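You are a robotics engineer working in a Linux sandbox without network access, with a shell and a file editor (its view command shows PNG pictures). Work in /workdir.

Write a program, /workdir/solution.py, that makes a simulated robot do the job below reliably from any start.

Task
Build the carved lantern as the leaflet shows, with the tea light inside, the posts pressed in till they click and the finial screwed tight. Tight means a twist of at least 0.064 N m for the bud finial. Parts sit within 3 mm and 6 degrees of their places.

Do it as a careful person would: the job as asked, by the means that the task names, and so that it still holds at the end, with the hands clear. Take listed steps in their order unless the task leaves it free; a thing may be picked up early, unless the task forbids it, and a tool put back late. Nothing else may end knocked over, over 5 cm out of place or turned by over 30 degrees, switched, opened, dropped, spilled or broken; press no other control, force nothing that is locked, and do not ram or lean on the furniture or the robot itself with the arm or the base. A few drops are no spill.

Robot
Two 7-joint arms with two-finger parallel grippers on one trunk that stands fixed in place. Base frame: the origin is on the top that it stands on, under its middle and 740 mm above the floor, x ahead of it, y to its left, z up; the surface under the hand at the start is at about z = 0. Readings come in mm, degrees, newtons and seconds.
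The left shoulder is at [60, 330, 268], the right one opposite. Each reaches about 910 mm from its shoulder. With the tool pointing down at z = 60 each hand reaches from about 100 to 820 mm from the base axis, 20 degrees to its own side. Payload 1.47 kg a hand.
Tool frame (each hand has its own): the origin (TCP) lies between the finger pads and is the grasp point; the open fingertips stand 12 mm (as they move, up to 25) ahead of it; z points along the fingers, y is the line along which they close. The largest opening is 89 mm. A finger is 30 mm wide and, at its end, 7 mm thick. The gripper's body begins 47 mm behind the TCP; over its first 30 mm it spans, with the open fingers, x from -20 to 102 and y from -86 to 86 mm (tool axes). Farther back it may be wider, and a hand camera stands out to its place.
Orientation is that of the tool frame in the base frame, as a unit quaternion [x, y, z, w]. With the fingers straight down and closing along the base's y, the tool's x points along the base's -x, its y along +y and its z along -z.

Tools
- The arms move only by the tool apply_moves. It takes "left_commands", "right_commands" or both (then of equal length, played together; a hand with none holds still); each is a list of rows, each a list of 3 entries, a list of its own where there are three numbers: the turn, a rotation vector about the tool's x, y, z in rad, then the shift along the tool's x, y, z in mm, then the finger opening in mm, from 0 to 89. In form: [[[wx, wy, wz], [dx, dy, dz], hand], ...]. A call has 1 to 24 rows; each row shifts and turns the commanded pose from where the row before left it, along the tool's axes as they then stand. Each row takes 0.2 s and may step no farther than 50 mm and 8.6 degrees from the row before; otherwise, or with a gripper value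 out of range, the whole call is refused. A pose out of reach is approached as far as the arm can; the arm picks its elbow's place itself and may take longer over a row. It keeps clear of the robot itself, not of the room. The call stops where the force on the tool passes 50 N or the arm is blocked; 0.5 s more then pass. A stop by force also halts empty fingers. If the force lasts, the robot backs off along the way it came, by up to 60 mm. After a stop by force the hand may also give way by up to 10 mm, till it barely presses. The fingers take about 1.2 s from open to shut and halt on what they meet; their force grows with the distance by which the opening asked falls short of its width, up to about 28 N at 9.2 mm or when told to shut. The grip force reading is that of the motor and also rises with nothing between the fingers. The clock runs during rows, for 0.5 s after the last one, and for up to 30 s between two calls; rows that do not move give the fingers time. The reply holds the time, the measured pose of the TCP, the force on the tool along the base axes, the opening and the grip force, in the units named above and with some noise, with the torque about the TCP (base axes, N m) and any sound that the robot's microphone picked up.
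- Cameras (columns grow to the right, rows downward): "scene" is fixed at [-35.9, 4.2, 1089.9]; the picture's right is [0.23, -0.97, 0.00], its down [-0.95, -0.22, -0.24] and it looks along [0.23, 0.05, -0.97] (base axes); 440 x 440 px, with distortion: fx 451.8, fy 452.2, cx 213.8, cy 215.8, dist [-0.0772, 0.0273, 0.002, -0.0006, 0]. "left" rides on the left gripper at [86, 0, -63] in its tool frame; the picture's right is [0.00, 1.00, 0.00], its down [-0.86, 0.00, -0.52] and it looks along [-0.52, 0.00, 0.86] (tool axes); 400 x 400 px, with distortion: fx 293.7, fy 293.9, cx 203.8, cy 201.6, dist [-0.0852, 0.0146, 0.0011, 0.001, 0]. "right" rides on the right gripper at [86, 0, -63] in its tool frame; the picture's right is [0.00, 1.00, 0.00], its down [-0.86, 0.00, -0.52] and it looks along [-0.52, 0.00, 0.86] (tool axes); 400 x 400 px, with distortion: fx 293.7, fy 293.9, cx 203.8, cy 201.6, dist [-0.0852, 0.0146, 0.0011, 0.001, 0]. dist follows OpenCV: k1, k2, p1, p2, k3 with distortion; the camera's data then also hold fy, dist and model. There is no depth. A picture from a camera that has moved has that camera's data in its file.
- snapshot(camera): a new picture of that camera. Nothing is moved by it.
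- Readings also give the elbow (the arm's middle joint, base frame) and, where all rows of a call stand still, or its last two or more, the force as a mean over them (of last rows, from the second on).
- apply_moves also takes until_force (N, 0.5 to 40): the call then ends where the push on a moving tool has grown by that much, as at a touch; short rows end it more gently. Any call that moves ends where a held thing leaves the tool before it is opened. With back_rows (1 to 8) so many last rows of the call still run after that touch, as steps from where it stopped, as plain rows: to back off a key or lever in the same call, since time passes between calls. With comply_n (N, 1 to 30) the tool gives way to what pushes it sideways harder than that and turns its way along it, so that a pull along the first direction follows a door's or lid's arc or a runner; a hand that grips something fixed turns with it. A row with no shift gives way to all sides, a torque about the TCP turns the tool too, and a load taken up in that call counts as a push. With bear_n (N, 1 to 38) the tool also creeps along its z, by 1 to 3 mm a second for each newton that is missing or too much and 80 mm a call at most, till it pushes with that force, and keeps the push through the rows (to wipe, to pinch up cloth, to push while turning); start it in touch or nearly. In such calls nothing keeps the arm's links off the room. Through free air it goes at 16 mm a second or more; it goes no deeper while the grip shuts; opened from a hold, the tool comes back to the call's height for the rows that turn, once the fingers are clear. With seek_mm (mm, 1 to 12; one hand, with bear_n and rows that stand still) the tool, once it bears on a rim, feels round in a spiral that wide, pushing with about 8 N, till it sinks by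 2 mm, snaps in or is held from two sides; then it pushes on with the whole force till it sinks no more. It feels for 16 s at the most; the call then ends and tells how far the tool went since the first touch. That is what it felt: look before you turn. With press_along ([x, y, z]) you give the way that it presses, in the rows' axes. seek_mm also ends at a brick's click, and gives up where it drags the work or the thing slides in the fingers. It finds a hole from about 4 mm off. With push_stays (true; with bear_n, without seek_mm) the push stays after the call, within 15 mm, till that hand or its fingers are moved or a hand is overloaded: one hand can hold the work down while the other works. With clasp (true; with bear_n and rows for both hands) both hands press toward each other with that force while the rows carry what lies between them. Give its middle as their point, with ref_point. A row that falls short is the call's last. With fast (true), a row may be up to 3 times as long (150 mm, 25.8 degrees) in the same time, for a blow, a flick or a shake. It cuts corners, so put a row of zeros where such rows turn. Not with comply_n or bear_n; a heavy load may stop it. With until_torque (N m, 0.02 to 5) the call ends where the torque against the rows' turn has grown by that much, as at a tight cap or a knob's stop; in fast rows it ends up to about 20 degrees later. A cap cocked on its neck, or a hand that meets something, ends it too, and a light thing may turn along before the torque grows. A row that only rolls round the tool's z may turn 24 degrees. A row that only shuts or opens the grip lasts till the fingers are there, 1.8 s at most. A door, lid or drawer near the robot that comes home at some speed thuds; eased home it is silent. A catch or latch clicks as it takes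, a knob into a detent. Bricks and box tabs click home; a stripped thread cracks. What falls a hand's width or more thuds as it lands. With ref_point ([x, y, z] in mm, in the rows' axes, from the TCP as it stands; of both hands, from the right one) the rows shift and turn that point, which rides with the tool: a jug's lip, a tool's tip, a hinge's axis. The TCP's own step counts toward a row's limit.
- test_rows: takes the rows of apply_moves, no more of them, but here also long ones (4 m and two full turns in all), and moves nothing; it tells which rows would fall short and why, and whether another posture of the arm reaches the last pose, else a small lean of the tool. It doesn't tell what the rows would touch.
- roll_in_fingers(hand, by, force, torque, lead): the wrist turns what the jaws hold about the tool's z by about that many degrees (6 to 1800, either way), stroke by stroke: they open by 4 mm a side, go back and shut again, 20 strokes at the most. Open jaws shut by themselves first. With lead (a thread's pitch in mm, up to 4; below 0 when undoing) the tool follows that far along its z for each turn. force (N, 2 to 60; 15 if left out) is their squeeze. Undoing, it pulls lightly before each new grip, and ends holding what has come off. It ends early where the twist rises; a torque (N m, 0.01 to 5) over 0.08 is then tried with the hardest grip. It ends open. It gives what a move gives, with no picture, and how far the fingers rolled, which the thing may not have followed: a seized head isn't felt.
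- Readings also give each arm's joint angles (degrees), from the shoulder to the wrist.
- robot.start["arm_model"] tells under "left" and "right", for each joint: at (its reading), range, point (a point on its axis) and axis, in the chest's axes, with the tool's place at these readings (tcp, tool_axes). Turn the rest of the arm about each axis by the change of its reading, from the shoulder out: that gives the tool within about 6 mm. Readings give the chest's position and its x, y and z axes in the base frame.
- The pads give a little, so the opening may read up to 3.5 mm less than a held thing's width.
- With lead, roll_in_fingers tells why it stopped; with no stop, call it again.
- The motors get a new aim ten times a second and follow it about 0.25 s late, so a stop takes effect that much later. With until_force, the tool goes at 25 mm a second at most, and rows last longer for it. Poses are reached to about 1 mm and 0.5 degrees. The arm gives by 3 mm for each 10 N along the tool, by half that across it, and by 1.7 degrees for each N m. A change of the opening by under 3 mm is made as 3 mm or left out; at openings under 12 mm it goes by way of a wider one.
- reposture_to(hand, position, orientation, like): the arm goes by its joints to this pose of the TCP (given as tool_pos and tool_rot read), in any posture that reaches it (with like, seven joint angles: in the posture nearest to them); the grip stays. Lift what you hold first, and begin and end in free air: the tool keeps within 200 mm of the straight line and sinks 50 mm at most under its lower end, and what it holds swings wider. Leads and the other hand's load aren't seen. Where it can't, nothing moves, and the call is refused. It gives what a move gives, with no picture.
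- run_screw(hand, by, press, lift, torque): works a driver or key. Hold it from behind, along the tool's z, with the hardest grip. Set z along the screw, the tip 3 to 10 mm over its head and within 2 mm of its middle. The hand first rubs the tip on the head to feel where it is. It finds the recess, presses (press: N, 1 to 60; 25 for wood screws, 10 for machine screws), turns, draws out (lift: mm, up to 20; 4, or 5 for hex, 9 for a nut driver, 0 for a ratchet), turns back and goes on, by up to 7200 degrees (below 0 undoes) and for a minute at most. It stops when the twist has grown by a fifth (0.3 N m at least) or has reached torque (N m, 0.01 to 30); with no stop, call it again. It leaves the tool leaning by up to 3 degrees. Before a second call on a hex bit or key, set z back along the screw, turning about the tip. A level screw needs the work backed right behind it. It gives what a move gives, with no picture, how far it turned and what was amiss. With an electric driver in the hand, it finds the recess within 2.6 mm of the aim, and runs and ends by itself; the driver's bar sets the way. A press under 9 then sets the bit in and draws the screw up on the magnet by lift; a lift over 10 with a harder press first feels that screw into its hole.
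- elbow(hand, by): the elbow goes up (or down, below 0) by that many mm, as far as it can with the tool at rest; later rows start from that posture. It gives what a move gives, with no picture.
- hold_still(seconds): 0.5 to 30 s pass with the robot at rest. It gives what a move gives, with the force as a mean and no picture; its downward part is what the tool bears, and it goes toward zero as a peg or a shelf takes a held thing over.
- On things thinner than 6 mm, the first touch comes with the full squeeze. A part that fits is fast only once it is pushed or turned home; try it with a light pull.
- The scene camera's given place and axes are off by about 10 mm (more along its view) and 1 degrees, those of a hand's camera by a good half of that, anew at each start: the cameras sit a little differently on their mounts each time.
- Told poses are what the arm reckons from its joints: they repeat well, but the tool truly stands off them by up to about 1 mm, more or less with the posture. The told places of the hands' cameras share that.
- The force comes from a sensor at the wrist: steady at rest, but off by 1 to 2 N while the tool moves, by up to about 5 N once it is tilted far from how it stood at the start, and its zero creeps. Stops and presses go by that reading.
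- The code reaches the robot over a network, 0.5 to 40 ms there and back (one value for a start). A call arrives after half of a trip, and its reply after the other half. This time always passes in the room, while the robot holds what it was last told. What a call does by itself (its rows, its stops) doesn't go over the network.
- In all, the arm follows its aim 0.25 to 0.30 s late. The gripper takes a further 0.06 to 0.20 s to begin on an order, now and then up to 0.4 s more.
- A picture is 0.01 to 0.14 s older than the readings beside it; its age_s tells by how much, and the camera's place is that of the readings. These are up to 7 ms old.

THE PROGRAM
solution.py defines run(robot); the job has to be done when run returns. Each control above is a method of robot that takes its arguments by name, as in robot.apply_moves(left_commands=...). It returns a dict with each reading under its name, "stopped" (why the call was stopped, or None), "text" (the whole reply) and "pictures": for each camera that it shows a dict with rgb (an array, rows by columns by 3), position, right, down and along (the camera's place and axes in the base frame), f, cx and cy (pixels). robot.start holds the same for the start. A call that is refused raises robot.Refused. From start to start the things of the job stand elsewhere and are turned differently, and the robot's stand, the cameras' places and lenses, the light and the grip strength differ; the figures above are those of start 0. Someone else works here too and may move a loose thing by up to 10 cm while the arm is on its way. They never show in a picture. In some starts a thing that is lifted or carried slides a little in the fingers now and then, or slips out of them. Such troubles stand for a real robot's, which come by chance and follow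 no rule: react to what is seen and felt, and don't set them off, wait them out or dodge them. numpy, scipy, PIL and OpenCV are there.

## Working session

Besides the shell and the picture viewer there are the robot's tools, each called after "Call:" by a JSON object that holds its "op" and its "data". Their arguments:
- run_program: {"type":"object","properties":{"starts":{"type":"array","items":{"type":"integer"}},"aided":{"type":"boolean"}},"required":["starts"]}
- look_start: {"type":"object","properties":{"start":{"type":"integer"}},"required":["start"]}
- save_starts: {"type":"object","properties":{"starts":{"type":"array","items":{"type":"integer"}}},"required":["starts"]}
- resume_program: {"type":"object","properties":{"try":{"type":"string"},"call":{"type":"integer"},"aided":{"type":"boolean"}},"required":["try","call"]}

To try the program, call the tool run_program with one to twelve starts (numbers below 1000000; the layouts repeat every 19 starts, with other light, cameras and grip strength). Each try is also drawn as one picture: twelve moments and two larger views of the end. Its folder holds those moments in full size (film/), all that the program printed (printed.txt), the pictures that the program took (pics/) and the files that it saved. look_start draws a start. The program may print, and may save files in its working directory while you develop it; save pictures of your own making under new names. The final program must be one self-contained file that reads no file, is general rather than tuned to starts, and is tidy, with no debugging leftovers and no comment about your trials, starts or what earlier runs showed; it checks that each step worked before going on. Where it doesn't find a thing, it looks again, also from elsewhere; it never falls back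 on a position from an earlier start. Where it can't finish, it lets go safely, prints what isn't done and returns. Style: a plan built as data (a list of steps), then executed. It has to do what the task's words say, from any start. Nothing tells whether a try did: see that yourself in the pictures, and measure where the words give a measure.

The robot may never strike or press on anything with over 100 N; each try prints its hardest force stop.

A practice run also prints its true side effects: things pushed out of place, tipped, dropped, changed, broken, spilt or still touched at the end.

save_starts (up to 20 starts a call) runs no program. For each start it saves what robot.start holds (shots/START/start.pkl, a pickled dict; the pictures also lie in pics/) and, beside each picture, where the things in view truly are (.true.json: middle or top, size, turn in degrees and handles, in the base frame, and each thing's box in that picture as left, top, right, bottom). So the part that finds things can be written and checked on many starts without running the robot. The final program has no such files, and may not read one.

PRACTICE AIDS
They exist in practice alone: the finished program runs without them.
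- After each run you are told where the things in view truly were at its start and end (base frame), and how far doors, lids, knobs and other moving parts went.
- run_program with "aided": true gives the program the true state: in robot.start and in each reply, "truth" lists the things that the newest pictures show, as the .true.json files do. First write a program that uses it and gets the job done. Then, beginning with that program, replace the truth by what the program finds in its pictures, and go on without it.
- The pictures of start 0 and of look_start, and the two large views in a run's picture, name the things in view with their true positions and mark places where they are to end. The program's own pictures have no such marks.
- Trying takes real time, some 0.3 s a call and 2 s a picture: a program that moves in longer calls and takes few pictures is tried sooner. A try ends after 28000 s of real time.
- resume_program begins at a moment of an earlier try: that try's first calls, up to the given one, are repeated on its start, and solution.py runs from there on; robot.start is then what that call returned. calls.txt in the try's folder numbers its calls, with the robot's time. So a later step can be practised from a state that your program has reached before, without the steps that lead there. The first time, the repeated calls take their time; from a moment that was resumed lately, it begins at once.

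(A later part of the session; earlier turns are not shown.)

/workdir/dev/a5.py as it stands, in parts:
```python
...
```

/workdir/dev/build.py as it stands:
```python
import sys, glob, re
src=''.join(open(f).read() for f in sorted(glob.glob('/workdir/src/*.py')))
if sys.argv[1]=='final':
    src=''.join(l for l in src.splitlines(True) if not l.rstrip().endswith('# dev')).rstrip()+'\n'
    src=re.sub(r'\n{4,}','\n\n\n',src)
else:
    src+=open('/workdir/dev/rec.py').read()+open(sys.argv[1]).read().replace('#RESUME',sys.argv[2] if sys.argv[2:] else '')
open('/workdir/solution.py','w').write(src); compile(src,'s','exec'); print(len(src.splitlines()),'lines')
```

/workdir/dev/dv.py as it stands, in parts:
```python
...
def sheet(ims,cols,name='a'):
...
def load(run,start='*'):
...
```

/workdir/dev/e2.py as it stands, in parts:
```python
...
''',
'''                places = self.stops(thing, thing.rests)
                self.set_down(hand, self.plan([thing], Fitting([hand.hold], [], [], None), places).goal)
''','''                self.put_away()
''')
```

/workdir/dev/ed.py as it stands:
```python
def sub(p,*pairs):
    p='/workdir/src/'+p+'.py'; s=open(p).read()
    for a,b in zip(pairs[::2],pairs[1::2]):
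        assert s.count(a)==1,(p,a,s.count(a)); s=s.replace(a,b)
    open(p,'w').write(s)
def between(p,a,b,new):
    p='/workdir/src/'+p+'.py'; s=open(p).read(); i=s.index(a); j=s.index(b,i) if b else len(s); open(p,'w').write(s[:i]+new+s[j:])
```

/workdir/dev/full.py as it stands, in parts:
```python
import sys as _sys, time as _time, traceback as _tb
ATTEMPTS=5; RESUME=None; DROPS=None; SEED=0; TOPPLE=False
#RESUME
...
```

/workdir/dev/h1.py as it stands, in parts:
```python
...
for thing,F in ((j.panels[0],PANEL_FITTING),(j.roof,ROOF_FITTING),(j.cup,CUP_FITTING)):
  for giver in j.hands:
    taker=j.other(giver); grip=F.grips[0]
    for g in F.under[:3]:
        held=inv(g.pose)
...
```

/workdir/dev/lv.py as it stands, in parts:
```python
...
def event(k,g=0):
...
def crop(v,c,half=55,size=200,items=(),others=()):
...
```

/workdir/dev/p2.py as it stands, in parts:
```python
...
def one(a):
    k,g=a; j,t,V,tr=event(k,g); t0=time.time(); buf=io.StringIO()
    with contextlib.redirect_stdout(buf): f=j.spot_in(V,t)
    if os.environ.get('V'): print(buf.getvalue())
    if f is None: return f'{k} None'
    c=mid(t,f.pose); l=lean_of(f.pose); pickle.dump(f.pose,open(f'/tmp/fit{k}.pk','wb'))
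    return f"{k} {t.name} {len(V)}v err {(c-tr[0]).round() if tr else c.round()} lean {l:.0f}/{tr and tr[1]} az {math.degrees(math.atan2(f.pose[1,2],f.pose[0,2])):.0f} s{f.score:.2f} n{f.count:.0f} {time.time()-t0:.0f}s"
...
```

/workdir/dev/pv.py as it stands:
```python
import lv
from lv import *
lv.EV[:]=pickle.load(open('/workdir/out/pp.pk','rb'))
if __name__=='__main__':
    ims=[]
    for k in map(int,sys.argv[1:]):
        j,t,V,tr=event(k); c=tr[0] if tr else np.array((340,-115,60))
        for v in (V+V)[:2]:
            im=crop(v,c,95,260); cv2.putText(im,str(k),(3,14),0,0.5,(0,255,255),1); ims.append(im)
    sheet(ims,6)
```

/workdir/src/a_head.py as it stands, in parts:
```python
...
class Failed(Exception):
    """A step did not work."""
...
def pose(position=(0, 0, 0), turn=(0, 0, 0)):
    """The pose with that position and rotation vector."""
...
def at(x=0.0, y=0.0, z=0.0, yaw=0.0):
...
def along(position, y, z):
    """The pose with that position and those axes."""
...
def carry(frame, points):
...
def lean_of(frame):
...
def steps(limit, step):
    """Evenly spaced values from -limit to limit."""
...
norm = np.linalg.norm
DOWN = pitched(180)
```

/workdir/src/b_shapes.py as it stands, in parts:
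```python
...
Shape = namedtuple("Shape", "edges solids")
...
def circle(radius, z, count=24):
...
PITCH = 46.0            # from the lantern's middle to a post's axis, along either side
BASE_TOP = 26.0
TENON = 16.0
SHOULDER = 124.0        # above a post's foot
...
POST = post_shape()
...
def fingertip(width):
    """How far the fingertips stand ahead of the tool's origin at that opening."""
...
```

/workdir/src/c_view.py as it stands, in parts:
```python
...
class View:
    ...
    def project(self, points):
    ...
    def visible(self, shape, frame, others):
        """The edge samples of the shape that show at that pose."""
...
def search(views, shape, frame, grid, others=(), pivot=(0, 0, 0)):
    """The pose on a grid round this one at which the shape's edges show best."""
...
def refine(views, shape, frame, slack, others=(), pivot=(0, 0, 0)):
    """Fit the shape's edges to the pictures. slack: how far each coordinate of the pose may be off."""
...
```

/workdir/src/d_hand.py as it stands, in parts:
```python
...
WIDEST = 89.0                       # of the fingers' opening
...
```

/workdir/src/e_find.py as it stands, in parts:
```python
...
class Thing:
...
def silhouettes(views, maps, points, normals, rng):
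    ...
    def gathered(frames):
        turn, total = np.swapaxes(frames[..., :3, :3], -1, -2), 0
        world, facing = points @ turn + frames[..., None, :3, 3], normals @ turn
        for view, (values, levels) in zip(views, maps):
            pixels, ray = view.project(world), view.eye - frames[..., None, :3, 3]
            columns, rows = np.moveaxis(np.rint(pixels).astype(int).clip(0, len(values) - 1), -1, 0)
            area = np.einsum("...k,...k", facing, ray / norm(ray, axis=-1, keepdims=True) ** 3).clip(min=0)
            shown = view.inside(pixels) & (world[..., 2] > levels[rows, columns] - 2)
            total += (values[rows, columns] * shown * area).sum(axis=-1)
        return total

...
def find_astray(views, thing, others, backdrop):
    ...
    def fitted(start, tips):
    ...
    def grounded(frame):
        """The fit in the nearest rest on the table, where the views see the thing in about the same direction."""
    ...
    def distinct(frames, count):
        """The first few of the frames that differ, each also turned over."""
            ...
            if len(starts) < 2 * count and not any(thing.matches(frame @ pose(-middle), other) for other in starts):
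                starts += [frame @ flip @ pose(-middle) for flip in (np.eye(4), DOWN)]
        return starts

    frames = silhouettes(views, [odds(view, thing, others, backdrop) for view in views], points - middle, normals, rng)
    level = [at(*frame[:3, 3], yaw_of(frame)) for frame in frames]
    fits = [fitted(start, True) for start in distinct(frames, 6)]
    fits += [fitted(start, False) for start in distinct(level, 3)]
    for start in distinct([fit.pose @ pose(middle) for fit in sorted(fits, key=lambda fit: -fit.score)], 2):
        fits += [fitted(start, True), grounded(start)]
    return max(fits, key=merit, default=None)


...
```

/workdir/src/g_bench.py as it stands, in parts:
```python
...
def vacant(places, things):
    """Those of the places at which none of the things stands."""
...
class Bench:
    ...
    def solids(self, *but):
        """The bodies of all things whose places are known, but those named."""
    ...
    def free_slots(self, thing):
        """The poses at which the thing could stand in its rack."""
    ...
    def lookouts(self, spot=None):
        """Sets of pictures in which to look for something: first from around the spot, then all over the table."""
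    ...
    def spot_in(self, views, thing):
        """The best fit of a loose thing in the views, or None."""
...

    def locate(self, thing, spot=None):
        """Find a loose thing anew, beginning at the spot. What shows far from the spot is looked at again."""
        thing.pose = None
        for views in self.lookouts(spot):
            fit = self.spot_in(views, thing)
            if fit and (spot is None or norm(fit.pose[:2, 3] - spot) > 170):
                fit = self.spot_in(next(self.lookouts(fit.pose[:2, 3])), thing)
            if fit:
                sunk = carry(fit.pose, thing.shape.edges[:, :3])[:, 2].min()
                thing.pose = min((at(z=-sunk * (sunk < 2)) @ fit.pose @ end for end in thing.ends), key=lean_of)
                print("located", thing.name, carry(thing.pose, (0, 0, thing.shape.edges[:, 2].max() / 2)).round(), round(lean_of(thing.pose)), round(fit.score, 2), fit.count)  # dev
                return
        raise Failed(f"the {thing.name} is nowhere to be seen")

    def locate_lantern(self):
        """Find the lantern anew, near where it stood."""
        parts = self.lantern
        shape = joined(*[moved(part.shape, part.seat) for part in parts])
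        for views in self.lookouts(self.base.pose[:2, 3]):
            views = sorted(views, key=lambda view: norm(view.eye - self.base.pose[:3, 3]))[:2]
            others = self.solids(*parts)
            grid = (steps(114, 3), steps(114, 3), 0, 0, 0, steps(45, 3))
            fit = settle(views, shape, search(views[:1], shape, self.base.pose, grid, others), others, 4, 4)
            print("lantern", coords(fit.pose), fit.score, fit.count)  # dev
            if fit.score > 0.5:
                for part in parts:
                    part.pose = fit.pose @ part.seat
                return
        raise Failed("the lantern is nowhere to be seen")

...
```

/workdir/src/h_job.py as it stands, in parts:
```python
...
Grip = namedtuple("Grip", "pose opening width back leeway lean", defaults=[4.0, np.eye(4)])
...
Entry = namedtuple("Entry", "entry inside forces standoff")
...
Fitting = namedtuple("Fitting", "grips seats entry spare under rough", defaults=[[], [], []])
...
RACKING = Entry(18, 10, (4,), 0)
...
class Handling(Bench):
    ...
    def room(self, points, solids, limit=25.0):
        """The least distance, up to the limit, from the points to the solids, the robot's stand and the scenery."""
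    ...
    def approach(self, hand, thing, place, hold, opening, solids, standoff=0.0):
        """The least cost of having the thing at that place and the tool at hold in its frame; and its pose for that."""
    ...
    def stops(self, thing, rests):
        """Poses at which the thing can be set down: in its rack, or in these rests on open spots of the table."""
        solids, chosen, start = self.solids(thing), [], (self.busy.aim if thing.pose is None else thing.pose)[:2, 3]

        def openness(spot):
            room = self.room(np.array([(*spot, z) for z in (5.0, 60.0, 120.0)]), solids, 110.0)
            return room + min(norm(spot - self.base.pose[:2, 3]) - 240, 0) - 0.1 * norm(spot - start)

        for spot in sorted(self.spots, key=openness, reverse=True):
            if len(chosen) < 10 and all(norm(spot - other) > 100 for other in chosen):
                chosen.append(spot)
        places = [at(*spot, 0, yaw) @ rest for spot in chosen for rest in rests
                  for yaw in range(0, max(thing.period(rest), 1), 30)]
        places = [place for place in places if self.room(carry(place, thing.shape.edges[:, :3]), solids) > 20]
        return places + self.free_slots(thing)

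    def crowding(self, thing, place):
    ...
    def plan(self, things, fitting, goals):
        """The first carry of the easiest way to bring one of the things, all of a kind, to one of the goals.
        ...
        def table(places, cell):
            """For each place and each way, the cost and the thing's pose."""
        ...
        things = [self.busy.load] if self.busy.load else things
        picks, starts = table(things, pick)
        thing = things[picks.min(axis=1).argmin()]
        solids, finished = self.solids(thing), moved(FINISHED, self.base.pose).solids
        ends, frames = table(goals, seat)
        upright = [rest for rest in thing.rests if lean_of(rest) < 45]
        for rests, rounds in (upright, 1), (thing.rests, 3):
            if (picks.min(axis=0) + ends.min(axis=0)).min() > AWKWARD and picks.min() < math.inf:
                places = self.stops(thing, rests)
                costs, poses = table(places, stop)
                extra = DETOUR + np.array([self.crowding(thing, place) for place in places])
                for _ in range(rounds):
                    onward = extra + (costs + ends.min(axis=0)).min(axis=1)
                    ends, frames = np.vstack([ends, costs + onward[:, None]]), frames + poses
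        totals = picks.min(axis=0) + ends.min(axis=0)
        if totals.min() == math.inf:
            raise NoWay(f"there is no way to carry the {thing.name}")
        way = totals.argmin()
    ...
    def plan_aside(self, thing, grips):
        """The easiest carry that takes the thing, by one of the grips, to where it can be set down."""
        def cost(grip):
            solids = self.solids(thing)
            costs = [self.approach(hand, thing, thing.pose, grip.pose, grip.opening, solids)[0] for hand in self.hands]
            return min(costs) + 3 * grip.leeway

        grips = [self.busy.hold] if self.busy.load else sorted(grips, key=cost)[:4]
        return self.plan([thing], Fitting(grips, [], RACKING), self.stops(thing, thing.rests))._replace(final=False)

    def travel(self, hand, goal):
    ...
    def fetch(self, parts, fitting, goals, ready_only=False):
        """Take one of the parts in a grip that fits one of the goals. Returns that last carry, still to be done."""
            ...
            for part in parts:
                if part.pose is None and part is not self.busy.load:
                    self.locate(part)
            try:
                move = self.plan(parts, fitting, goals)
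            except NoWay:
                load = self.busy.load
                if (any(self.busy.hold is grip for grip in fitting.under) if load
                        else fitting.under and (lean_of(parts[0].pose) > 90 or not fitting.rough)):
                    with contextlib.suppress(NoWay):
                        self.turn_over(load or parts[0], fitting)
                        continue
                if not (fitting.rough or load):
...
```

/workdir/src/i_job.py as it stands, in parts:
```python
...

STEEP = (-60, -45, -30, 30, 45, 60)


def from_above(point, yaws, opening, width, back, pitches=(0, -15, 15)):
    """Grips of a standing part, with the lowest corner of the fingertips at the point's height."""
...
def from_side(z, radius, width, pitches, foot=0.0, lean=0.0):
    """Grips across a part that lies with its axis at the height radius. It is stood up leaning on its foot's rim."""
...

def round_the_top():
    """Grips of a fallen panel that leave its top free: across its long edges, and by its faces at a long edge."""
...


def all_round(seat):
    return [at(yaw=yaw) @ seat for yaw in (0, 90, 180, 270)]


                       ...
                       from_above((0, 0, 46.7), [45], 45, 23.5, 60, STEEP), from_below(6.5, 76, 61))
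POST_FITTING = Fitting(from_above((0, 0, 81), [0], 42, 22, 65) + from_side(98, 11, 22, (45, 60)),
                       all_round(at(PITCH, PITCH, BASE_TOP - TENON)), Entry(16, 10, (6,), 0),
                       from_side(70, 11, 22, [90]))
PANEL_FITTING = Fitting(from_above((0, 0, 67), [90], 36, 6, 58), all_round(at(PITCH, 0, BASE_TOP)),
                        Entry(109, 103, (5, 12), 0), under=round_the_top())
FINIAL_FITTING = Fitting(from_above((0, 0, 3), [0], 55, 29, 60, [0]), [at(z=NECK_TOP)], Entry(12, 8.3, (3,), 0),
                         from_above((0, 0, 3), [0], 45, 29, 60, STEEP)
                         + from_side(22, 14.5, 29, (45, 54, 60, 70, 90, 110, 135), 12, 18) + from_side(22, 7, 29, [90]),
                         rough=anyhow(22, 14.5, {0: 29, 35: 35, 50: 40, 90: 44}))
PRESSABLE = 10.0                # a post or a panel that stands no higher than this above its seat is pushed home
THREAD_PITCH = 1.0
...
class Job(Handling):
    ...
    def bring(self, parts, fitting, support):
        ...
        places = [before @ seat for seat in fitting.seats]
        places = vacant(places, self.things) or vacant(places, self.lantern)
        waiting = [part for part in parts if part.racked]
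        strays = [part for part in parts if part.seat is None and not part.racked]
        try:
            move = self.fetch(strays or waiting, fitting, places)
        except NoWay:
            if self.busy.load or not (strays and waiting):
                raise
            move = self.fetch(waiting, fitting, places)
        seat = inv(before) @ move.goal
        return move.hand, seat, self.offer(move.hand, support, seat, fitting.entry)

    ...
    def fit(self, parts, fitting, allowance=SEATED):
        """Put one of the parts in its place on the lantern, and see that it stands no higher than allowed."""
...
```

View /workdir/out/a.png

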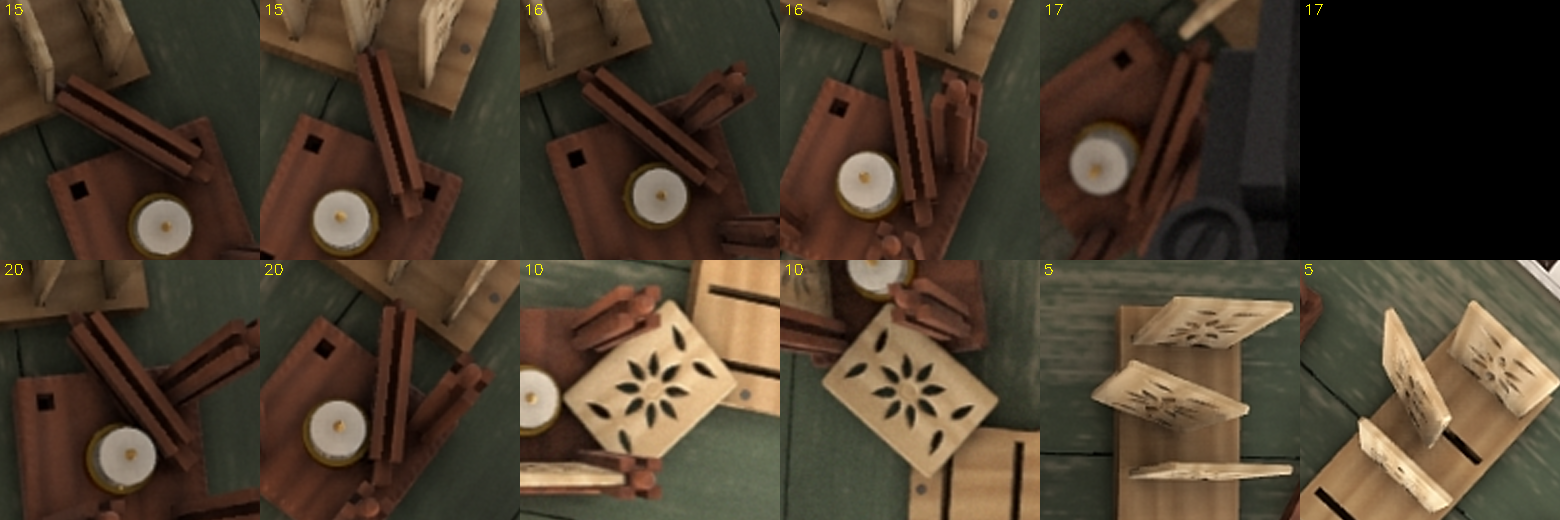

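```bash
cd /workdir/dev; cat > e1.py <<'E'
from ed import *
sub('e_find',"""            total += (values[rows, columns] * shown * area).sum(axis=-1)
""","""            total += (np.where(world[..., 2] < -4, -1, values[rows, columns] * shown) * area).sum(axis=-1)
""")
E
python3 e1.py; rm e1.py; python3 p2.py 15 16 20 10 1 2 5 25| cut -c1-120; V=1 python3 p2.py 15 10| cut -c1-120
```

```text
15 post 3v err [ 11. -15.  -3.] lean 94/96 az -53 s0.66 n384 31s
16 post 3v err [-1.  1.  1.] lean 90/90 az -60 s0.85 n508 32s
20 None
10 panel 2v err [-0. -0.  1.] lean 86/86 az 142 s0.95 n207 12s
1 post 3v err [ 0. -1. -0.] lean 96/95 az -51 s0.81 n500 30s
2 post 3v err [ 0. -0.  0.] lean 73/73 az -171 s0.69 n518 30s
5 panel 3v err [ 350. -122.   72.] lean 0/None az 0 s0.62 n233 20s
25 post 2v err [ 0. -0.  1.] lean 103/103 az 133 s0.82 n434 21s
15 post 3v err [ 11. -15.  -3.] lean 94/96 az -53 s0.66 n384 29s
10 panel 2v err [-0. -0.  1.] lean 86/86 az 142 s0.95 n207 11s
find panel [ 291.64 -151.54    3.    -27.14  -87.    -27.14] 0.53 0.16 0.0
flat [(np.float64(0.53), 46), (np.float64(0.29), 45), (np.float64(0.3), 30)]
   gathered [4.37 4.27 4.22 4.16 4.08 3.98 3.76 3.68 3.48 3.29]
   astray [ 260. -124.   23.] 104 0.58 98 -9 True 0.85
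   astray [ 253. -117.   27.] 86 0.7 114 -10 True 0.85
   astray [ 255. -116.   38.] 84 0.53 132 -13 False 0.85
   astray [ 255. -116.   38.] 92 0.64 170 -11 False 0.85
   astray [ 257. -110.   33.] 89 0.4 78 -7 False 0.85
   astray [ 257. -110.   33.] 85 0.4 70 -2 False 0.85
   astray [ 262. -119.   54.] 99 0.59 164 -1 False 0.85
   astray [ 263. -120.   50.] 80 0.6 163 0 False 0.85
   astray [ 256. -114.   46.] 96 0.62 181 -3 False 0.85
   astray [ 256. -115.   45.] 91 0.57 175 -5 False 0.85
   astray [ 249. -113.   29.] 104 0.62 99 -13 False 0.85
   astray [ 251. -117.   26.] 93 0.9 184 -2 True 0.85
   astray [ 262. -124.   19.] 0 0.3 53 -34 True 1.0
   astray [ 263. -130.   28.] 180 0.33 71 -26 True 1.0
   astray [ 266. -117.   28.] 0 0.34 91 -25 True 1.0
   astray [ 266. -117.   28.] 180 0.34 90 -27 True 1.0
   astray [ 259. -113.   10.] 0 0.39 91 -42 True 1.0
   astray [ 259. -113.   13.] 180 0.43 100 -42 True 1.0
   astray [ 251. -117.   28.] 94 0.94 242 0 True 0.85
   astray [ 246. -121.    3.] 90 0.59 51 -7 True 1.0
   astray [ 253. -118.   27.] 86 0.95 243 0 True 0.85
   astray [ 248. -122.    3.] 90 0.59 51 -7 True 1.0
   astray [ 253. -118.   27.] 86 0.9 202 -3 True 0.85
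   astray [ 258. -128.    3.] 90 0.57 59 -7 True 1.0
   astray [ 251. -117.   27.] 94 0.9 202 -2 True 0.85
   astray [ 256. -127.    3.] 90 0.57 59 -7 True 1.0

flat [(np.float64(0.2), 64), (np.float64(0.19), 58)]
   gathered [2.07 1.88 1.8  1.68 1.59 1.44 1.13 1.02 0.76 0.  ]
   astray [240. -61.  36.] 78 0.57 319 -13 True 0.85
   astray [239. -58.  45.] 97 0.59 384 -3 True 0.85
   astray [235. -56.  21.] 67 0.45 207 -13 True 0.85
   astray [229. -48.  22.] 101 0.45 201 -13 True 0.85
   astray [249. -60.  31.] 77 0.4 271 -13 True 0.85
   astray [245. -52.  32.] 103 0.38 262 -13 True 0.85
   astray [241. -61.  23.] 75 0.35 174 -13 True 0.85
   astray [237. -54.  29.] 105 0.39 247 -13 True 0.85
   astray [257. -84.  35.] 71 0.5 310 -9 True 0.85
   astray [257. -81.  32.] 97 0.61 422 -5 True 0.85
   astray [241. -61.  25.] 66 0.37 282 -12 True 0.85
   astray [244. -68.  30.] 114 0.35 273 -9 True 0.85
   astray [238. -54.  19.] 0 0.36 209 -55 True 1.0
   astray [234. -49.  23.] 180 0.36 175 -39 True 1.0
   astray [230. -45.  -3.] 0 0.43 199 -76 True 1.0
   astray [232. -49.  -6.] 180 0.35 142 -68 True 1.0
   astray [240. -57.  14.] 0 0.37 227 -60 True 1.0
   astray [240. -54.  11.] 180 0.36 225 -51 True 1.0
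   astray [252. -75.  33.] 94 0.66 452 -3 True 0.85
   astray [259. -85.  11.] 90 0.53 173 -13 True 1.0
   astray [254. -77.  32.] 79 0.58 399 -8 True 0.85
   astray [254. -65.  11.] 90 0.5 166 -13 True 1.0
   astray [237. -56.  38.] 88 0.62 406 -3 True 0.85
   astray [234. -48.  11.] 90 0.46 164 -13 True 1.0
   astray [241. -61.  37.] 93 0.64 411 -1 True 0.85
   astray [243. -61.  11.] 90 0.55 178 -13 True 1.0
```

```bash
cd /workdir/dev; cat > e1.py <<'E'
from ed import *
sub('e_find',"""    for start in distinct([fit.pose @ pose(middle) for fit in sorted(fits, key=lambda fit: -fit.score)], 2):
        fits += [fitted(start, True), grounded(start)]
""","""    for count in 2, 1:
        ranked = sorted(fits, key=lambda fit: -fit.score ** 2 * fit.count)
        for start in distinct([fit.pose @ pose(middle) for fit in ranked], count):
            start = search(views, shape, start, (0, 0, steps(size / 5, 1.5), 0, 0, 0), others)
            fits += [fitted(start, True), grounded(start)]
""")
E
python3 e1.py; rm e1.py; time python3 p2.py | cut -c1-120
```

```text
0 post 2v err [-0.  0.  0.] lean 90/90 az -169 s0.74 n443 22s
1 post 3v err [-0. -1.  1.] lean 95/95 az -51 s0.79 n534 29s
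2 post 3v err [ 0. -0.  0.] lean 73/73 az -171 s0.69 n518 32s
3 post 2v err [-1.  0. -0.] lean 90/90 az -49 s0.76 n365 1s
4 panel 2v err [ 1. -1. -1.] lean 80/81 az 80 s0.91 n194 14s
5 panel 3v err [ 350. -122.   72.] lean 0/None az 0 s0.62 n233 21s
8 post 3v err [-0. -1.  0.] lean 0/0 az 0 s0.80 n638 33s
9 panel 3v err [ 0. -1.  0.] lean 90/90 az -43 s0.93 n386 1s
10 panel 2v err [ 0. -0.  1.] lean 95/86 az -38 s0.98 n216 13s
11 post 2v err [-1.  1. -1.] lean 0/0 az 0 s0.87 n391 22s
12 post 2v err [-30. -37.  12.] lean 66/0 az 52 s0.46 n126 22s
13 post 2v err [-1.  1. -0.] lean 0/0 az 0 s0.81 n383 23s
15 post 3v err [ 0. -0. -0.] lean 97/96 az -54 s0.81 n513 34s
16 post 3v err [-1.  1.  1.] lean 90/90 az -60 s0.85 n508 37s
17 post 2v err [ 11. -71.  82.] lean 93/90 az -165 s0.48 n54 10s
20 post 3v err [ 13.  -7. -26.] lean 90/90 az -95 s0.47 n77 35s
22 post 2v err [1. 0. 0.] lean 90/90 az 19 s0.85 n321 25s
23 post 2v err [1. 1. 0.] lean 90/90 az -93 s0.76 n374 25s
24 post 2v err [-0.  0.  5.] lean 96/90 az 48 s0.95 n190 21s
25 post 2v err [ 0. -0.  1.] lean 103/103 az 133 s0.80 n428 24s
26 post 2v err [-0.  0.  0.] lean 90/90 az -6 s0.92 n349 27s
27 post 2v err [ 0.  0. -0.] lean 90/90 az -119 s0.79 n329 1s
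28 post 2v err [-0. -0. -0.] lean 90/90 az -163 s0.86 n489 1s
real	3m58.984s
user	7m30.936s
sys	0m19.016s
```

```bash
cd /workdir/dev; cat > p4.py <<'E'
from pv import *
FLIP=at(z=TENON+SHOULDER)@DOWN; ims=[]
for k in (0,1,2,3,15,22,23,24,25,26,27,28):
    j,t,V,tr=event(k); T=pickle.load(open(f'/tmp/fit{k}.pk','rb')); so=j.solids(t)
    r=[refine(V,POST,X,(2,2,2,2,2,2),so,(0,0,70)) for X in (T,T@FLIP)]
    ends=Shape(POST.edges[(POST.edges[:,2]<15.6)|(POST.edges[:,2]>124.4)],POST.solids)
    e=[refine(V,ends,f.pose,(0.01,)*6,so) for f in r]
    print(k,[(round(float(f.score),2),f.count) for f in r],[(round(float(f.score),2),f.count) for f in e])
    v=max(V,key=lambda v:len(v.visible(POST,T,so))); c=carry(T,(0,0,67)); im=crop(v,c,80,380)
    p=v.project(np.array([c,carry(T,(0,0,-12))])); h=int(80*v.focal[0]/norm(v.eye-c))+2; q=(p[1]-p[0])*190/h+190
    cv2.circle(im,tuple(int(x) for x in q),4,(0,255,255),-1); cv2.putText(im,str(k),(3,14),0,0.5,(0,255,255),1); ims.append(np.clip(im*1.4,0,255).astype(np.uint8))
sheet(ims,4)
E
python3 p4.py
```

```text
0 [(0.75, 447), (0.69, 422)] [(0.7, 67), (0.37, 34)]
1 [(0.79, 661), (0.73, 603)] [(0.79, 100), (0.32, 35)]
2 [(0.7, 607), (0.6, 501)] [(0.81, 107), (0.19, 25)]
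3 [(0.78, 372), (0.68, 336)] [(0.89, 59), (0.25, 21)]
15 [(0.81, 609), (0.75, 570)] [(0.71, 82), (0.28, 26)]
22 [(0.85, 319), (0.76, 290)] [(0.85, 45), (0.29, 16)]
23 [(0.75, 370), (0.68, 347)] [(0.74, 63), (0.38, 33)]
24 [(0.95, 224), (0.84, 215)] [(0.89, 24), (0.37, 13)]
25 [(0.8, 503), (0.72, 477)] [(0.77, 77), (0.35, 34)]
26 [(0.92, 349), (0.81, 307)] [(0.97, 60), (0.21, 11)]
27 [(0.81, 336), (0.69, 291)] [(0.83, 67), (0.17, 15)]
28 [(0.86, 486), (0.78, 439)] [(0.92, 80), (0.36, 32)]
```

View /workdir/out/a.png

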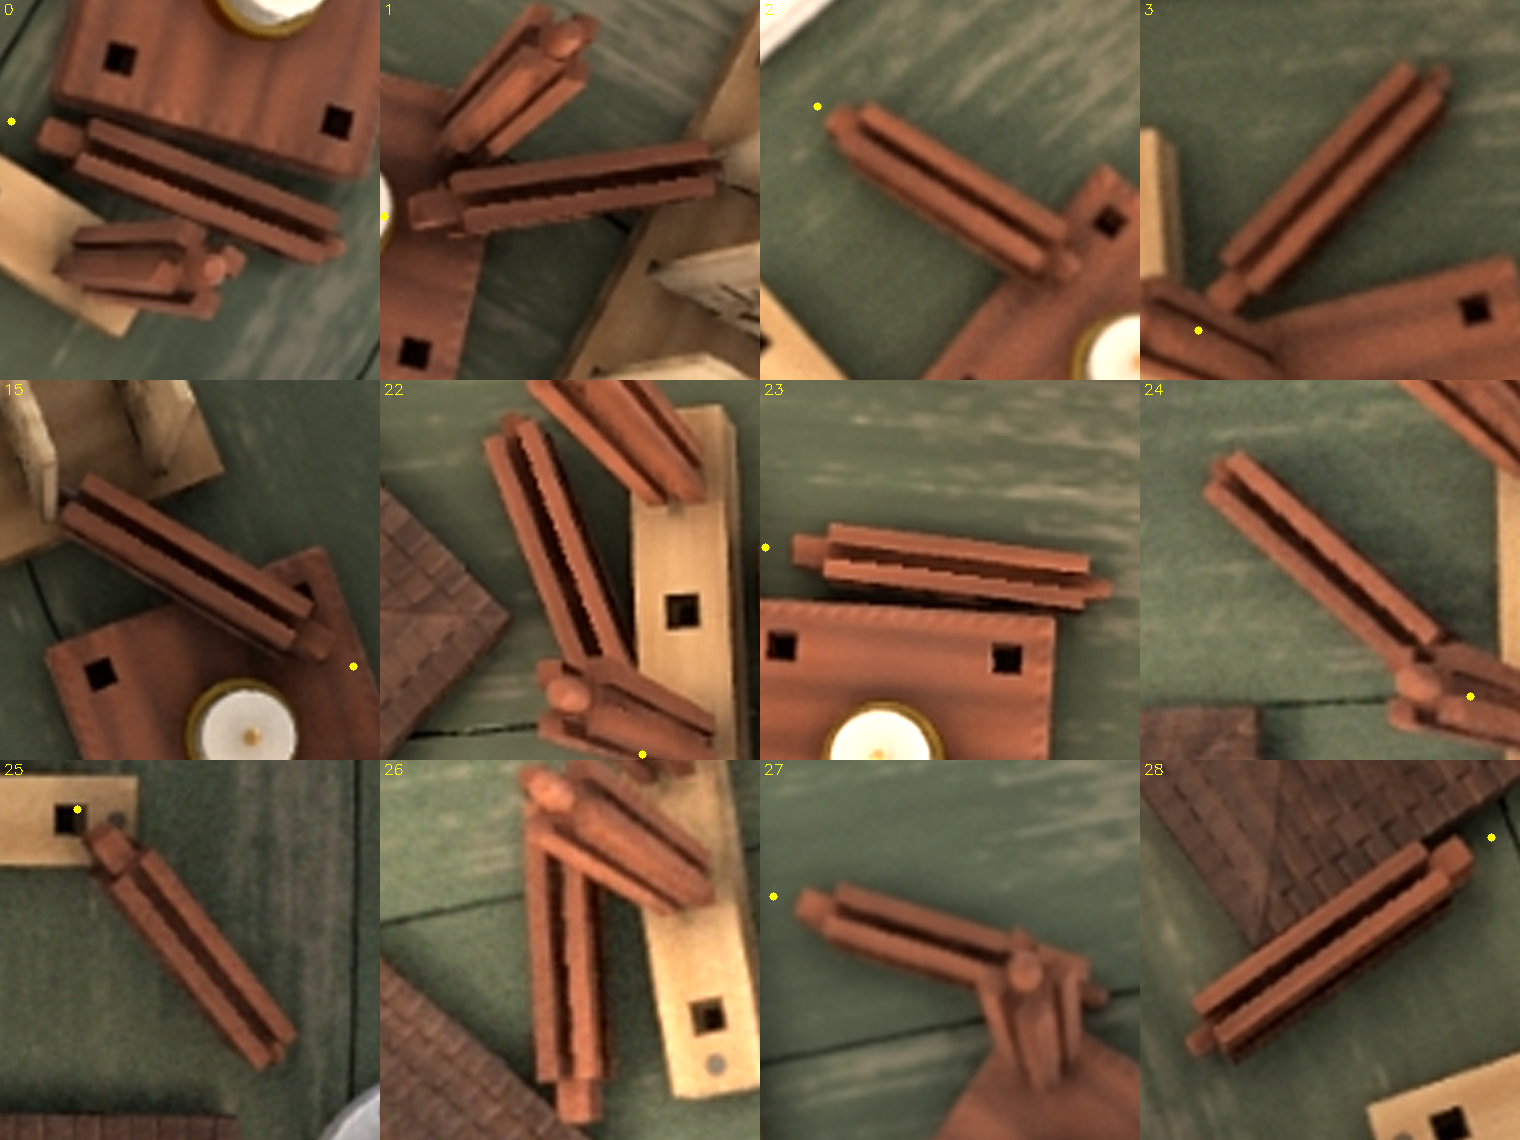

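```bash
cd /workdir/dev; cat > e1.py <<'E'
from ed import *
between('i_job','def round_the_top','def all_round','''def crosswise(heights, depth, opening, width, pitches):
    """Grips across a fallen part, at heights along its axis and with the fingertips at that depth under it.

    pitches: those with the camera toward its top, and those with the camera toward its foot.
    """
    return [grip._replace(pose=pose((0, 0, z), (0, 90, 0)) @ grip.pose) for z in heights for yaw in (0, 1)
            for grip in from_above((0, 0, -depth), [180 * yaw], opening, width, 55, pitches[yaw])]


''')
sub('i_job',"""POST_FITTING = Fitting(from_above((0, 0, 81), [0], 42, 22, 65) + from_side(98, 11, 22, (45, 60)),
                       all_round(at(PITCH, PITCH, BASE_TOP - TENON)), Entry(16, 10, (6,), 0),
                       from_side(70, 11, 22, [90]))
""","""POST_FITTING = Fitting(from_above((0, 0, 81), [0], 42, 22, 65), all_round(at(PITCH, PITCH, BASE_TOP - TENON)),
                       Entry(16, 10, (6,), 0),
                       under=crosswise((30, 42, 54), 9, 31, 22, FOOTWARD) + crosswise([-2], 9, 21, 12, ([], [0])),
                       rough=crosswise(range(25, 120, 15), 9, 31, 22, EITHER_WAY)
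                       + crosswise([-2], 9, 21, 12, ([0], [0])))
""","""                        Entry(109, 103, (5, 12), 0), under=round_the_top())
""","""                        Entry(109, 103, (5, 12), 0),
                        under=crosswise((20, 45), 7, WIDEST, 78, FOOTWARD) + crosswise((20, 45), 1.8, WIDEST, 78, ([], [0]))
                        + [Grip(along((0, 12 + fingertip(6), 38), (1, 0, 0), (0, -1, 0)), 24, 6, 55)],
                        rough=crosswise(range(8, 100, 15), 7, WIDEST, 78, EITHER_WAY)
                        + crosswise(range(8, 100, 15), 1.8, WIDEST, 78, ([0], [0])))
""","""STEEP = (-60, -45, -30, 30, 45, 60)
""","""STEEP = (-60, -45, -30, 30, 45, 60)
FOOTWARD, EITHER_WAY = ((30, 45), (0, -20)), ((0, -20, 20, 40, 55),) * 2
""")
sub('h_job',"""        places = [place for place in places if self.room(carry(place, thing.shape.edges[:, :3]), solids) > 20]
        return places + self.free_slots(thing)
""","""        return [place for place in places if self.room(carry(place, thing.shape.edges[:, :3]), solids) > 20]
""",'''"""Poses at which the thing can be set down: in its rack, or in these rests on open spots of the table."""''',
'''"""Poses at which the thing can be set down in these rests, on open spots of the table."""''',
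"""                places = self.stops(thing, rests)
""","""                places = self.stops(thing, rests) + self.free_slots(thing)
""",
"""        grips = [self.busy.hold] if self.busy.load else sorted(grips, key=cost)[:4]
        return self.plan([thing], Fitting(grips, [], RACKING), self.stops(thing, thing.rests))._replace(final=False)
""","""        places = self.stops(thing, thing.rests)
        if self.busy.load:
            grips, places = [self.busy.hold], places + self.free_slots(thing)
        else:
            grips = sorted(grips, key=cost)[:4]
        return self.plan([thing], Fitting(grips, [], RACKING), places)._replace(final=False)
""",
"""(lean_of(parts[0].pose) > 90 or not fitting.rough)""","""(lean_of(parts[0].pose) > 90 or parts[0].rack)""")
E
python3 e1.py; rm e1.py; sed -i 's/for thing,F in .*/for thing,F in ((j.posts[0],POST_FITTING),(j.panels[0],PANEL_FITTING)):/; s/F.under\[:3\]/F.under/; s/for giver in j.hands:/for giver in j.hands[:1]:/' h1.py; python3 h1.py | cut -c1-170
cat > p5.py <<'E'
from pv import *
for k in list(map(int,sys.argv[1:])) or (0,1,2,3,4,5,8,9,10,11,15,16,22,23,24,25,26,27,28):
    j,t,V,tr=event(k); t.pose=pickle.load(open(f'/tmp/fit{k}.pk','rb')); F=POST_FITTING if t.name=='post' else PANEL_FITTING; t0=time.time(); s=''
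    for mode in (0,1):
        so=j.solids(t,*[o for o in j.things if mode and o.racked and o.name==t.name])
        for name,G in (('g',F.grips),('u',F.under),('r',F.rough)):
            c=[j.approach(h,t,t.pose@e,g.pose,g.opening,so)[0] for h in j.hands for g in G for e in (t.ends if name=='u' else t.ends[:1])]
            s+=f' {name}{sum(np.isfinite(c)):3d}/{min(c):5.1f}'
        s+=' |'
    print(f'{k:2d}',t.name[:4],s,f'{time.time()-t0:.0f}s',flush=True)
E
python3 p5.py
```

```text
post left z [-0.   -0.5  -0.87] x [ 0.   -0.87  0.5 ] [ 36. -13.   0. 114.  26.  63. -60.] 457 [ -5. -16.  -0. 145.  87.  94. -42.] gap 35.0 low 351.0 289.0
post left z [-0.71 -0.71  0.  ] x [ 0.71 -0.71  0.  ] [ 15.  25.  -0.  96.  74. 116. -33.] 523 [ -5. -16.  -0. 145.  87.  94. -42.] gap 36.0 low 292.0 289.0
post left z [-0. -0. -1.] x [ 0.  1. -0.] [ 46.   4.  -0.  87.  -0.  88. 138.] 550 [ -5. -16.  -0. 145.  87.  94. -42.] gap 34.0 low 352.0 289.0
post left z [-0.   -0.34 -0.94] x [ 0.    0.94 -0.34] [ 39.  -9.   0. 106.  16.  70. 126.] 486 [ -5. -16.  -0. 145.  87.  94. -42.] gap 43.0 low 351.0 289.0
post left z [-0.   -0.5  -0.87] x [ 0.   -0.87  0.5 ] [ 38. -11.   0. 112.  26.  62. -60.] 463 [ -5. -16.  -0. 145.  87.  94. -42.] gap 25.0 low 351.0 289.0
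post left z [-0.71 -0.71  0.  ] x [ 0.71 -0.71  0.  ] [ 16.  26.  -0.  95.  75. 115. -33.] 526 [ -5. -16.  -0. 145.  87.  94. -42.] gap 24.0 low 292.0 289.0
post left z [-0. -0. -1.] x [ 0.  1. -0.] [ 47.   6.  -0.  85.  -0.  89. 138.] 556 [ -5. -16.  -0. 145.  87.  94. -42.] gap 22.0 low 352.0 289.0
post left z [-0.   -0.34 -0.94] x [ 0.    0.94 -0.34] [ 40.  -7.   0. 105.  15.  70. 129.] 491 [ -5. -16.  -0. 145.  87.  94. -42.] gap 32.0 low 351.0 289.0
post left z [-0.   -0.5  -0.87] x [ 0.   -0.87  0.5 ] [ 39. -10.   0. 111.  26.  62. -60.] 468 [ -5. -16.  -0. 145.  87.  94. -42.] gap 14.0 low 351.0 289.0
post left z [-0.71 -0.71  0.  ] x [ 0.71 -0.71  0.  ] [ 17.  26.  -0.  94.  75. 114. -33.] 529 [ -5. -16.  -0. 145.  87.  94. -42.] gap 12.0 low 292.0 289.0
post left z [-0. -0. -1.] x [ 0.  1. -0.] [ 48.   8.  -0.  83.  -0.  89. 141.] 563 [ -5. -16.  -0. 145.  87.  94. -42.] gap 10.0 low 352.0 289.0
post left z [-0.   -0.34 -0.94] x [ 0.    0.94 -0.34] [ 41.  -6.   0. 103.  15.  70. 129.] 497 [ -5. -16.  -0. 145.  87.  94. -42.] gap 20.0 low 351.0 289.0
post left z [-0. -0. -1.] x [ 0.  1. -0.] [ 44.  -0.   0.  93.  -0.  87. 135.] 532 [ -5. -16.  -0. 145.  87.  94. -42.] gap 65.0 low 351.0 289.0
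panel left z [-0.   -0.5  -0.87] x [ 0.   -0.87  0.5 ] [ 36. -13.   0. 115.  27.  62. -63.] 452 [ -2. -16.  -0. 145.  89.  91. -42.] gap 41.0 low 356.0 291.0
panel left z [-0.71 -0.71  0.  ] x [ 0.71 -0.71  0.  ] [ 15.  24.  -0.  97.  74. 116. -33.] 518 [ -2. -16.  -0. 145.  89.  91.  48.] gap 44.0 low 275.0 258.0
panel left z [-0. -0. -1.] x [ 0.  1. -0.] [ 45.   3.  -0.  91.  -0.  87. 138.] 539 [ -2. -16.  -0. 145.  89.  91. -42.] gap 41.0 low 357.0 291.0
panel left z [-0.   -0.34 -0.94] x [ 0.    0.94 -0.34] [ 38.  -9.   0. 108.  16.  69. 126.] 478 [ -2. -16.  -0. 145.  89.  91. -42.] gap 47.0 low 356.0 291.0
panel left z [-0.   -0.5  -0.87] x [ 0.   -0.87  0.5 ] [ 39. -10.   0. 112.  26.  61. -60.] 462 [ -2. -16.  -0. 145.  89.  91. -42.] gap 30.0 low 356.0 291.0
panel left z [-0.71 -0.71  0.  ] x [ 0.71 -0.71  0.  ] [ 17.  25.  -0.  95.  75. 114. -33.] 524 [ -2. -16.  -0. 145.  89.  91.  48.] gap 31.0 low 275.0 258.0
panel left z [-0. -0. -1.] x [ 0.  1. -0.] [ 48.   6.  -0.  86.  -0.  87. 138.] 553 [ -2. -16.  -0. 145.  89.  91. -42.] gap 27.0 low 357.0 291.0
panel left z [-0.   -0.34 -0.94] x [ 0.    0.94 -0.34] [ 41.  -6.   0. 105.  15.  69. 129.] 489 [ -2. -16.  -0. 145.  89.  91. -42.] gap 32.0 low 356.0 291.0
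panel left z [-0. -0. -1.] x [ 0.  1. -0.] [ 45.   3.  -0.  90.  -0.  88. 138.] 543 [ -2. -16.  -0. 145.  89.  91. -42.] gap 44.0 low 362.0 291.0
panel left z [-0. -0. -1.] x [ 0.  1. -0.] [ 48.   7.  -0.  85.  -0.  88. 138.] 557 [ -2. -16.  -0. 145.  89.  91. -42.] gap 30.0 low 362.0 291.0
panel left z [ 0. -0. -1.] x [ 0.  1. -0.] [ 47.   7.  -0.  81.   0.  92. 138.] 567 [ -2. -16.  -0. 145.  89.  91.  48.] gap 15.0 low 372.0 258.0
 0 post  g  0/  inf u  0/  inf r  0/  inf | g  0/  inf u  0/  inf r  0/  inf | 1s
 1 post  g  0/  inf u  0/  inf r  1/  5.7 | g  0/  inf u  0/  inf r  1/  5.7 | 1s
 2 post  g  0/  inf u  2/  6.1 r 61/  1.2 | g  0/  inf u  2/  6.1 r 61/  1.2 | 1s
 3 post  g  0/  inf u  1/  3.9 r 39/  0.4 | g  0/  inf u  1/  3.9 r 39/  0.4 | 1s
 4 pane  g  0/  inf u 15/  1.7 r 43/  1.7 | g  0/  inf u 15/  1.7 r 43/  1.7 | 1s
 5 pane  g  5/  2.5 u  0/  inf r  2/  7.9 | g  6/  0.2 u  4/  6.7 r 15/  5.2 | 0s
 8 post  g  6/  0.4 u  0/  inf r 20/  5.6 | g  6/  0.4 u  0/  inf r 22/  5.5 | 1s
 9 pane  g  0/  inf u  4/  0.2 r 14/  0.2 | g  0/  inf u  4/  0.2 r 14/  0.2 | 0s
10 pane  g  0/  inf u  2/  4.0 r  2/  3.9 | g  0/  inf u  2/  4.0 r  4/  3.9 | 1s
11 post  g  4/  5.2 u  0/  inf r 24/  5.2 | g  6/  0.2 u  0/  inf r 24/  5.0 | 1s
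15 post  g  0/  inf u  7/  4.7 r 14/  4.6 | g  0/  inf u  7/  4.7 r 14/  4.6 | 1s
16 post  g  0/  inf u  0/  inf r  0/  inf | g  0/  inf u  0/  inf r  0/  inf | 1s
22 post  g  0/  inf u  0/  inf r  4/  2.5 | g  0/  inf u  0/  inf r 24/  1.7 | 1s
23 post  g  0/  inf u  0/  inf r  0/  inf | g  0/  inf u  0/  inf r  0/  inf | 1s
24 post  g  0/  inf u  0/  inf r 26/  1.6 | g  0/  inf u 15/  2.5 r 63/  1.6 | 1s
25 post  g  0/  inf u  9/  3.7 r 23/  2.9 | g  0/  inf u  9/  3.7 r 23/  2.9 | 0s
26 post  g  0/  inf u 10/  4.9 r 19/  3.6 | g  0/  inf u 10/  4.4 r 47/  2.7 | 1s
27 post  g  0/  inf u 20/  0.8 r 37/  0.8 | g  0/  inf u 20/  0.8 r 37/  0.8 | 1s
28 post  g  0/  inf u  0/  inf r  5/ 12.2 | g  0/  inf u  0/  inf r  5/ 12.2 | 1s
```

```bash
cd /workdir/dev; cat > e1.py <<'E'
from ed import *
sub('i_job',"""        places = vacant(places, self.things) or vacant(places, self.lantern)
        waiting = [part for part in parts if part.racked]
        strays = [part for part in parts if part.seat is None and not part.racked]
        try:
            move = self.fetch(strays or waiting, fitting, places)
        except NoWay:
            if self.busy.load or not (strays and waiting):
                raise
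            move = self.fetch(waiting, fitting, places)
""","""        loose = [part for part in parts if part.seat is None and not part.racked]
        move = self.fetch(loose or [part for part in parts if part.racked], fitting,
                          vacant(places, self.things) or vacant(places, self.lantern))
""")
between('g_bench','    def locate(self','    def locate_lantern','''    def locate(self, thing, spot=None):
        """Find a loose thing anew, beginning at the spot. What shows faintly or far from there is looked at again."""
        thing.pose, fits = None, []
        for views in self.lookouts(spot):
            fit = self.spot_in(views, thing)
            if fit and (spot is None or norm(fit.pose[:2, 3] - spot) > 170):
                fit = self.spot_in(next(self.lookouts(fit.pose[:2, 3])), thing)
            fits += [fit] if fit else []
            if fit and fit.score > 0.58:
                break
        if not fits:
            raise Failed(f"the {thing.name} is nowhere to be seen")
        fit = max(fits, key=lambda fit: fit.score)
        sunk = carry(fit.pose, thing.shape.edges[:, :3])[:, 2].min()
        thing.pose = min((at(z=-sunk * (sunk < 2)) @ fit.pose @ end for end in thing.ends), key=lean_of)
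        print("located", thing.name, carry(thing.pose, (0, 0, thing.shape.edges[:, 2].max() / 2)).round(), round(lean_of(thing.pose)), round(fit.score, 2), fit.count)  # dev

''')
E
python3 e1.py; rm e1.py; (python3 a5.py q $(seq 0 2 53) > /tmp/a5a.txt 2>&1 &  python3 a5.py q $(seq 1 2 53) > /tmp/a5b.txt 2>&1; wait); sort -n /tmp/a5a.txt /tmp/a5b.txt | awk '{print}' | cut -c1-100
```

```text
0 cup [337.0, 135.0, 9.0] 0 -> 1.2mm 0deg s0.95 n205 1s 
1 cup [180.0, 128.0, 29.0] 0 -> 1.0mm 0deg s0.97 n152 5s 
2 cup [404.0, 111.0, 9.0] 0 -> 0.3mm 0deg s0.90 n333 1s 
3 cup [397.0, 306.0, 9.0] 180 -> 2.3mm 0deg s0.93 n275 8s 
4 tea light [245.0, 23.0, 57.0] 0 -> 0.8mm 0deg s0.89 n242 7s 
5 tea light [100.0, 258.0, 19.0] 91 -> 12.3mm 26deg s0.57 n67 5s <<<<<
6 finial [538.0, 305.0, 14.0] 90 -> 0.7mm -0deg s0.86 n227 1s 
7 finial [533.0, 379.0, 14.0] 90 -> 0.9mm -0deg s0.84 n240 1s 
8 finial [472.0, 396.0, 14.0] 90 -> 0.8mm 0deg s0.95 n215 1s 
9 top frame [369.0, -275.0, 7.0] 0 -> 1.4mm 0deg s0.90 n460 1s 
10 top frame [332.0, -272.0, 7.0] 0 -> 0.7mm 0deg s0.95 n555 1s 
11 top frame [352.0, -276.0, 7.0] 0 -> 0.8mm 0deg s0.94 n505 1s 
12 roof [270.0, 90.0, 187.0] 0 -> 0.5mm 0deg s0.80 n470 24s 
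13 roof [268.0, 91.0, 187.0] 0 -> 0.2mm 0deg s0.81 n396 15s 
14 finial [532.0, 469.0, 23.0] 0 -> 0.7mm 0deg s0.88 n153 1s 
15 cup [248.0, 40.0, 35.0] 0 -> 1.0mm 0deg s0.79 n216 5s 
16 cup [272.0, 55.0, 29.0] 0 -> 1.6mm 0deg s0.93 n145 5s 
17 tea light [91.0, 22.0, 19.0] 0 -> 1.5mm 0deg s0.85 n154 1s 
18 tea light [21.0, 236.0, 19.0] 0 -> 2.0mm 0deg s0.84 n164 1s 
19 finial [304.0, 237.0, 14.0] 90 -> 1.4mm -0deg s0.86 n241 1s 
20 top frame [296.0, -72.0, 21.0] 12 -> 1.5mm -1deg s0.91 n568 26s 
21 top frame [308.0, -75.0, 21.0] 13 -> 1.0mm 0deg s0.93 n620 25s 
22 roof [218.0, 270.0, 39.0] 0 -> 0.9mm 0deg s0.70 n371 15s 
23 roof [327.0, 72.0, 187.0] 0 -> 0.5mm 0deg s0.78 n629 23s 
24 finial [440.0, 297.0, 14.0] 90 -> 1.7mm -0deg s0.61 n111 5s 
25 finial [371.0, 243.0, 14.0] 90 -> 0.9mm -0deg s0.81 n209 1s 
26 cup [276.0, 126.0, 29.0] 0 -> 1.2mm 0deg s0.95 n147 5s 
27 cup [379.0, 373.0, 9.0] 0 -> 1.0mm 0deg s0.89 n213 1s 
28 cup [428.0, 250.0, 9.0] 0 -> 0.9mm 0deg s0.91 n276 1s 
29 cup [449.0, 194.0, 9.0] 0 -> 1.6mm 0deg s0.82 n302 1s 
30 tea light [444.0, 73.0, 19.0] 0 -> 0.6mm 0deg s0.87 n258 1s 
31 tea light [68.0, -37.0, 14.0] 138 -> 1.5mm 0deg s0.82 n107 6s 
32 finial [412.0, 125.0, 14.0] 90 -> 0.9mm -0deg s0.92 n224 1s 
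33 finial [494.0, 377.0, 23.0] 0 -> 1.4mm 0deg s0.93 n114 1s 
34 top frame [348.0, -120.0, 29.0] 3 -> 1.3mm 0deg s0.93 n367 17s 
35 top frame [347.0, -128.0, 29.0] 3 -> 1.6mm 0deg s0.97 n453 18s 
36 roof [261.0, 156.0, 47.0] 123 -> 1.3mm -0deg s0.76 n336 18s 
37 cup [504.0, 23.0, 21.0] 146 -> 2.4mm 1deg s0.86 n189 9s 
38 cup [227.0, -28.0, 29.0] 180 -> 2.1mm -0deg s1.00 n161 8s 
39 cup [358.0, 51.0, 25.0] 61 -> 1.6mm 57deg s0.75 n199 8s <<<<<
40 cup [244.0, 18.0, 29.0] 0 -> 1.1mm 0deg s0.97 n230 9s 
41 cup [383.0, -39.0, 9.0] 0 -> 1.3mm 0deg s0.85 n338 1s 
42 cup [282.0, -84.0, 35.0] 0 -> 1.3mm 0deg s0.81 n225 6s 
43 tea light [421.0, -139.0, 19.0] 91 -> 0.8mm -1deg s0.93 n140 1s 
44 tea light [521.0, 184.0, 19.0] 0 -> 1.2mm 0deg s0.93 n241 1s 
45 finial [409.0, 308.0, 14.0] 90 -> 1.2mm 0deg s0.80 n205 1s 
46 finial [414.0, 413.0, 14.0] 90 -> 0.8mm 0deg s0.87 n222 1s 
47 top frame [226.0, -434.0, 7.0] 0 -> 1.0mm 0deg s0.89 n479 1s 
48 top frame [275.0, -282.0, 25.0] 0 -> 1.4mm 0deg s0.94 n517 18s 
49 cup [145.0, 29.0, 9.0] 0 -> 1.8mm 0deg s0.87 n188 9s 
50 finial [64.0, 7.0, 14.0] 90 -> 1.4mm -0deg s0.78 n123 1s 
51 cup [478.0, -121.0, 9.0] 0 -> 1.8mm 0deg s0.85 n338 1s 
52 cup [229.0, -12.0, 29.0] 0 -> 1.0mm 0deg s1.00 n238 8s 
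53 cup [232.0, -10.0, 29.0] 0 -> 1.1mm 0deg s0.95 n220 8s 
```

```bash
cd /workdir; sed -i 's/^ATTEMPTS=5;/ATTEMPTS=4;/' dev/full.py; python3 dev/build.py dev/full.py "DROPS={'post':2,'panel':2}"; cd dev; (python3 pn2.py post > /tmp/pn.txt 2>&1 &)
```

```text
2274 lines
```

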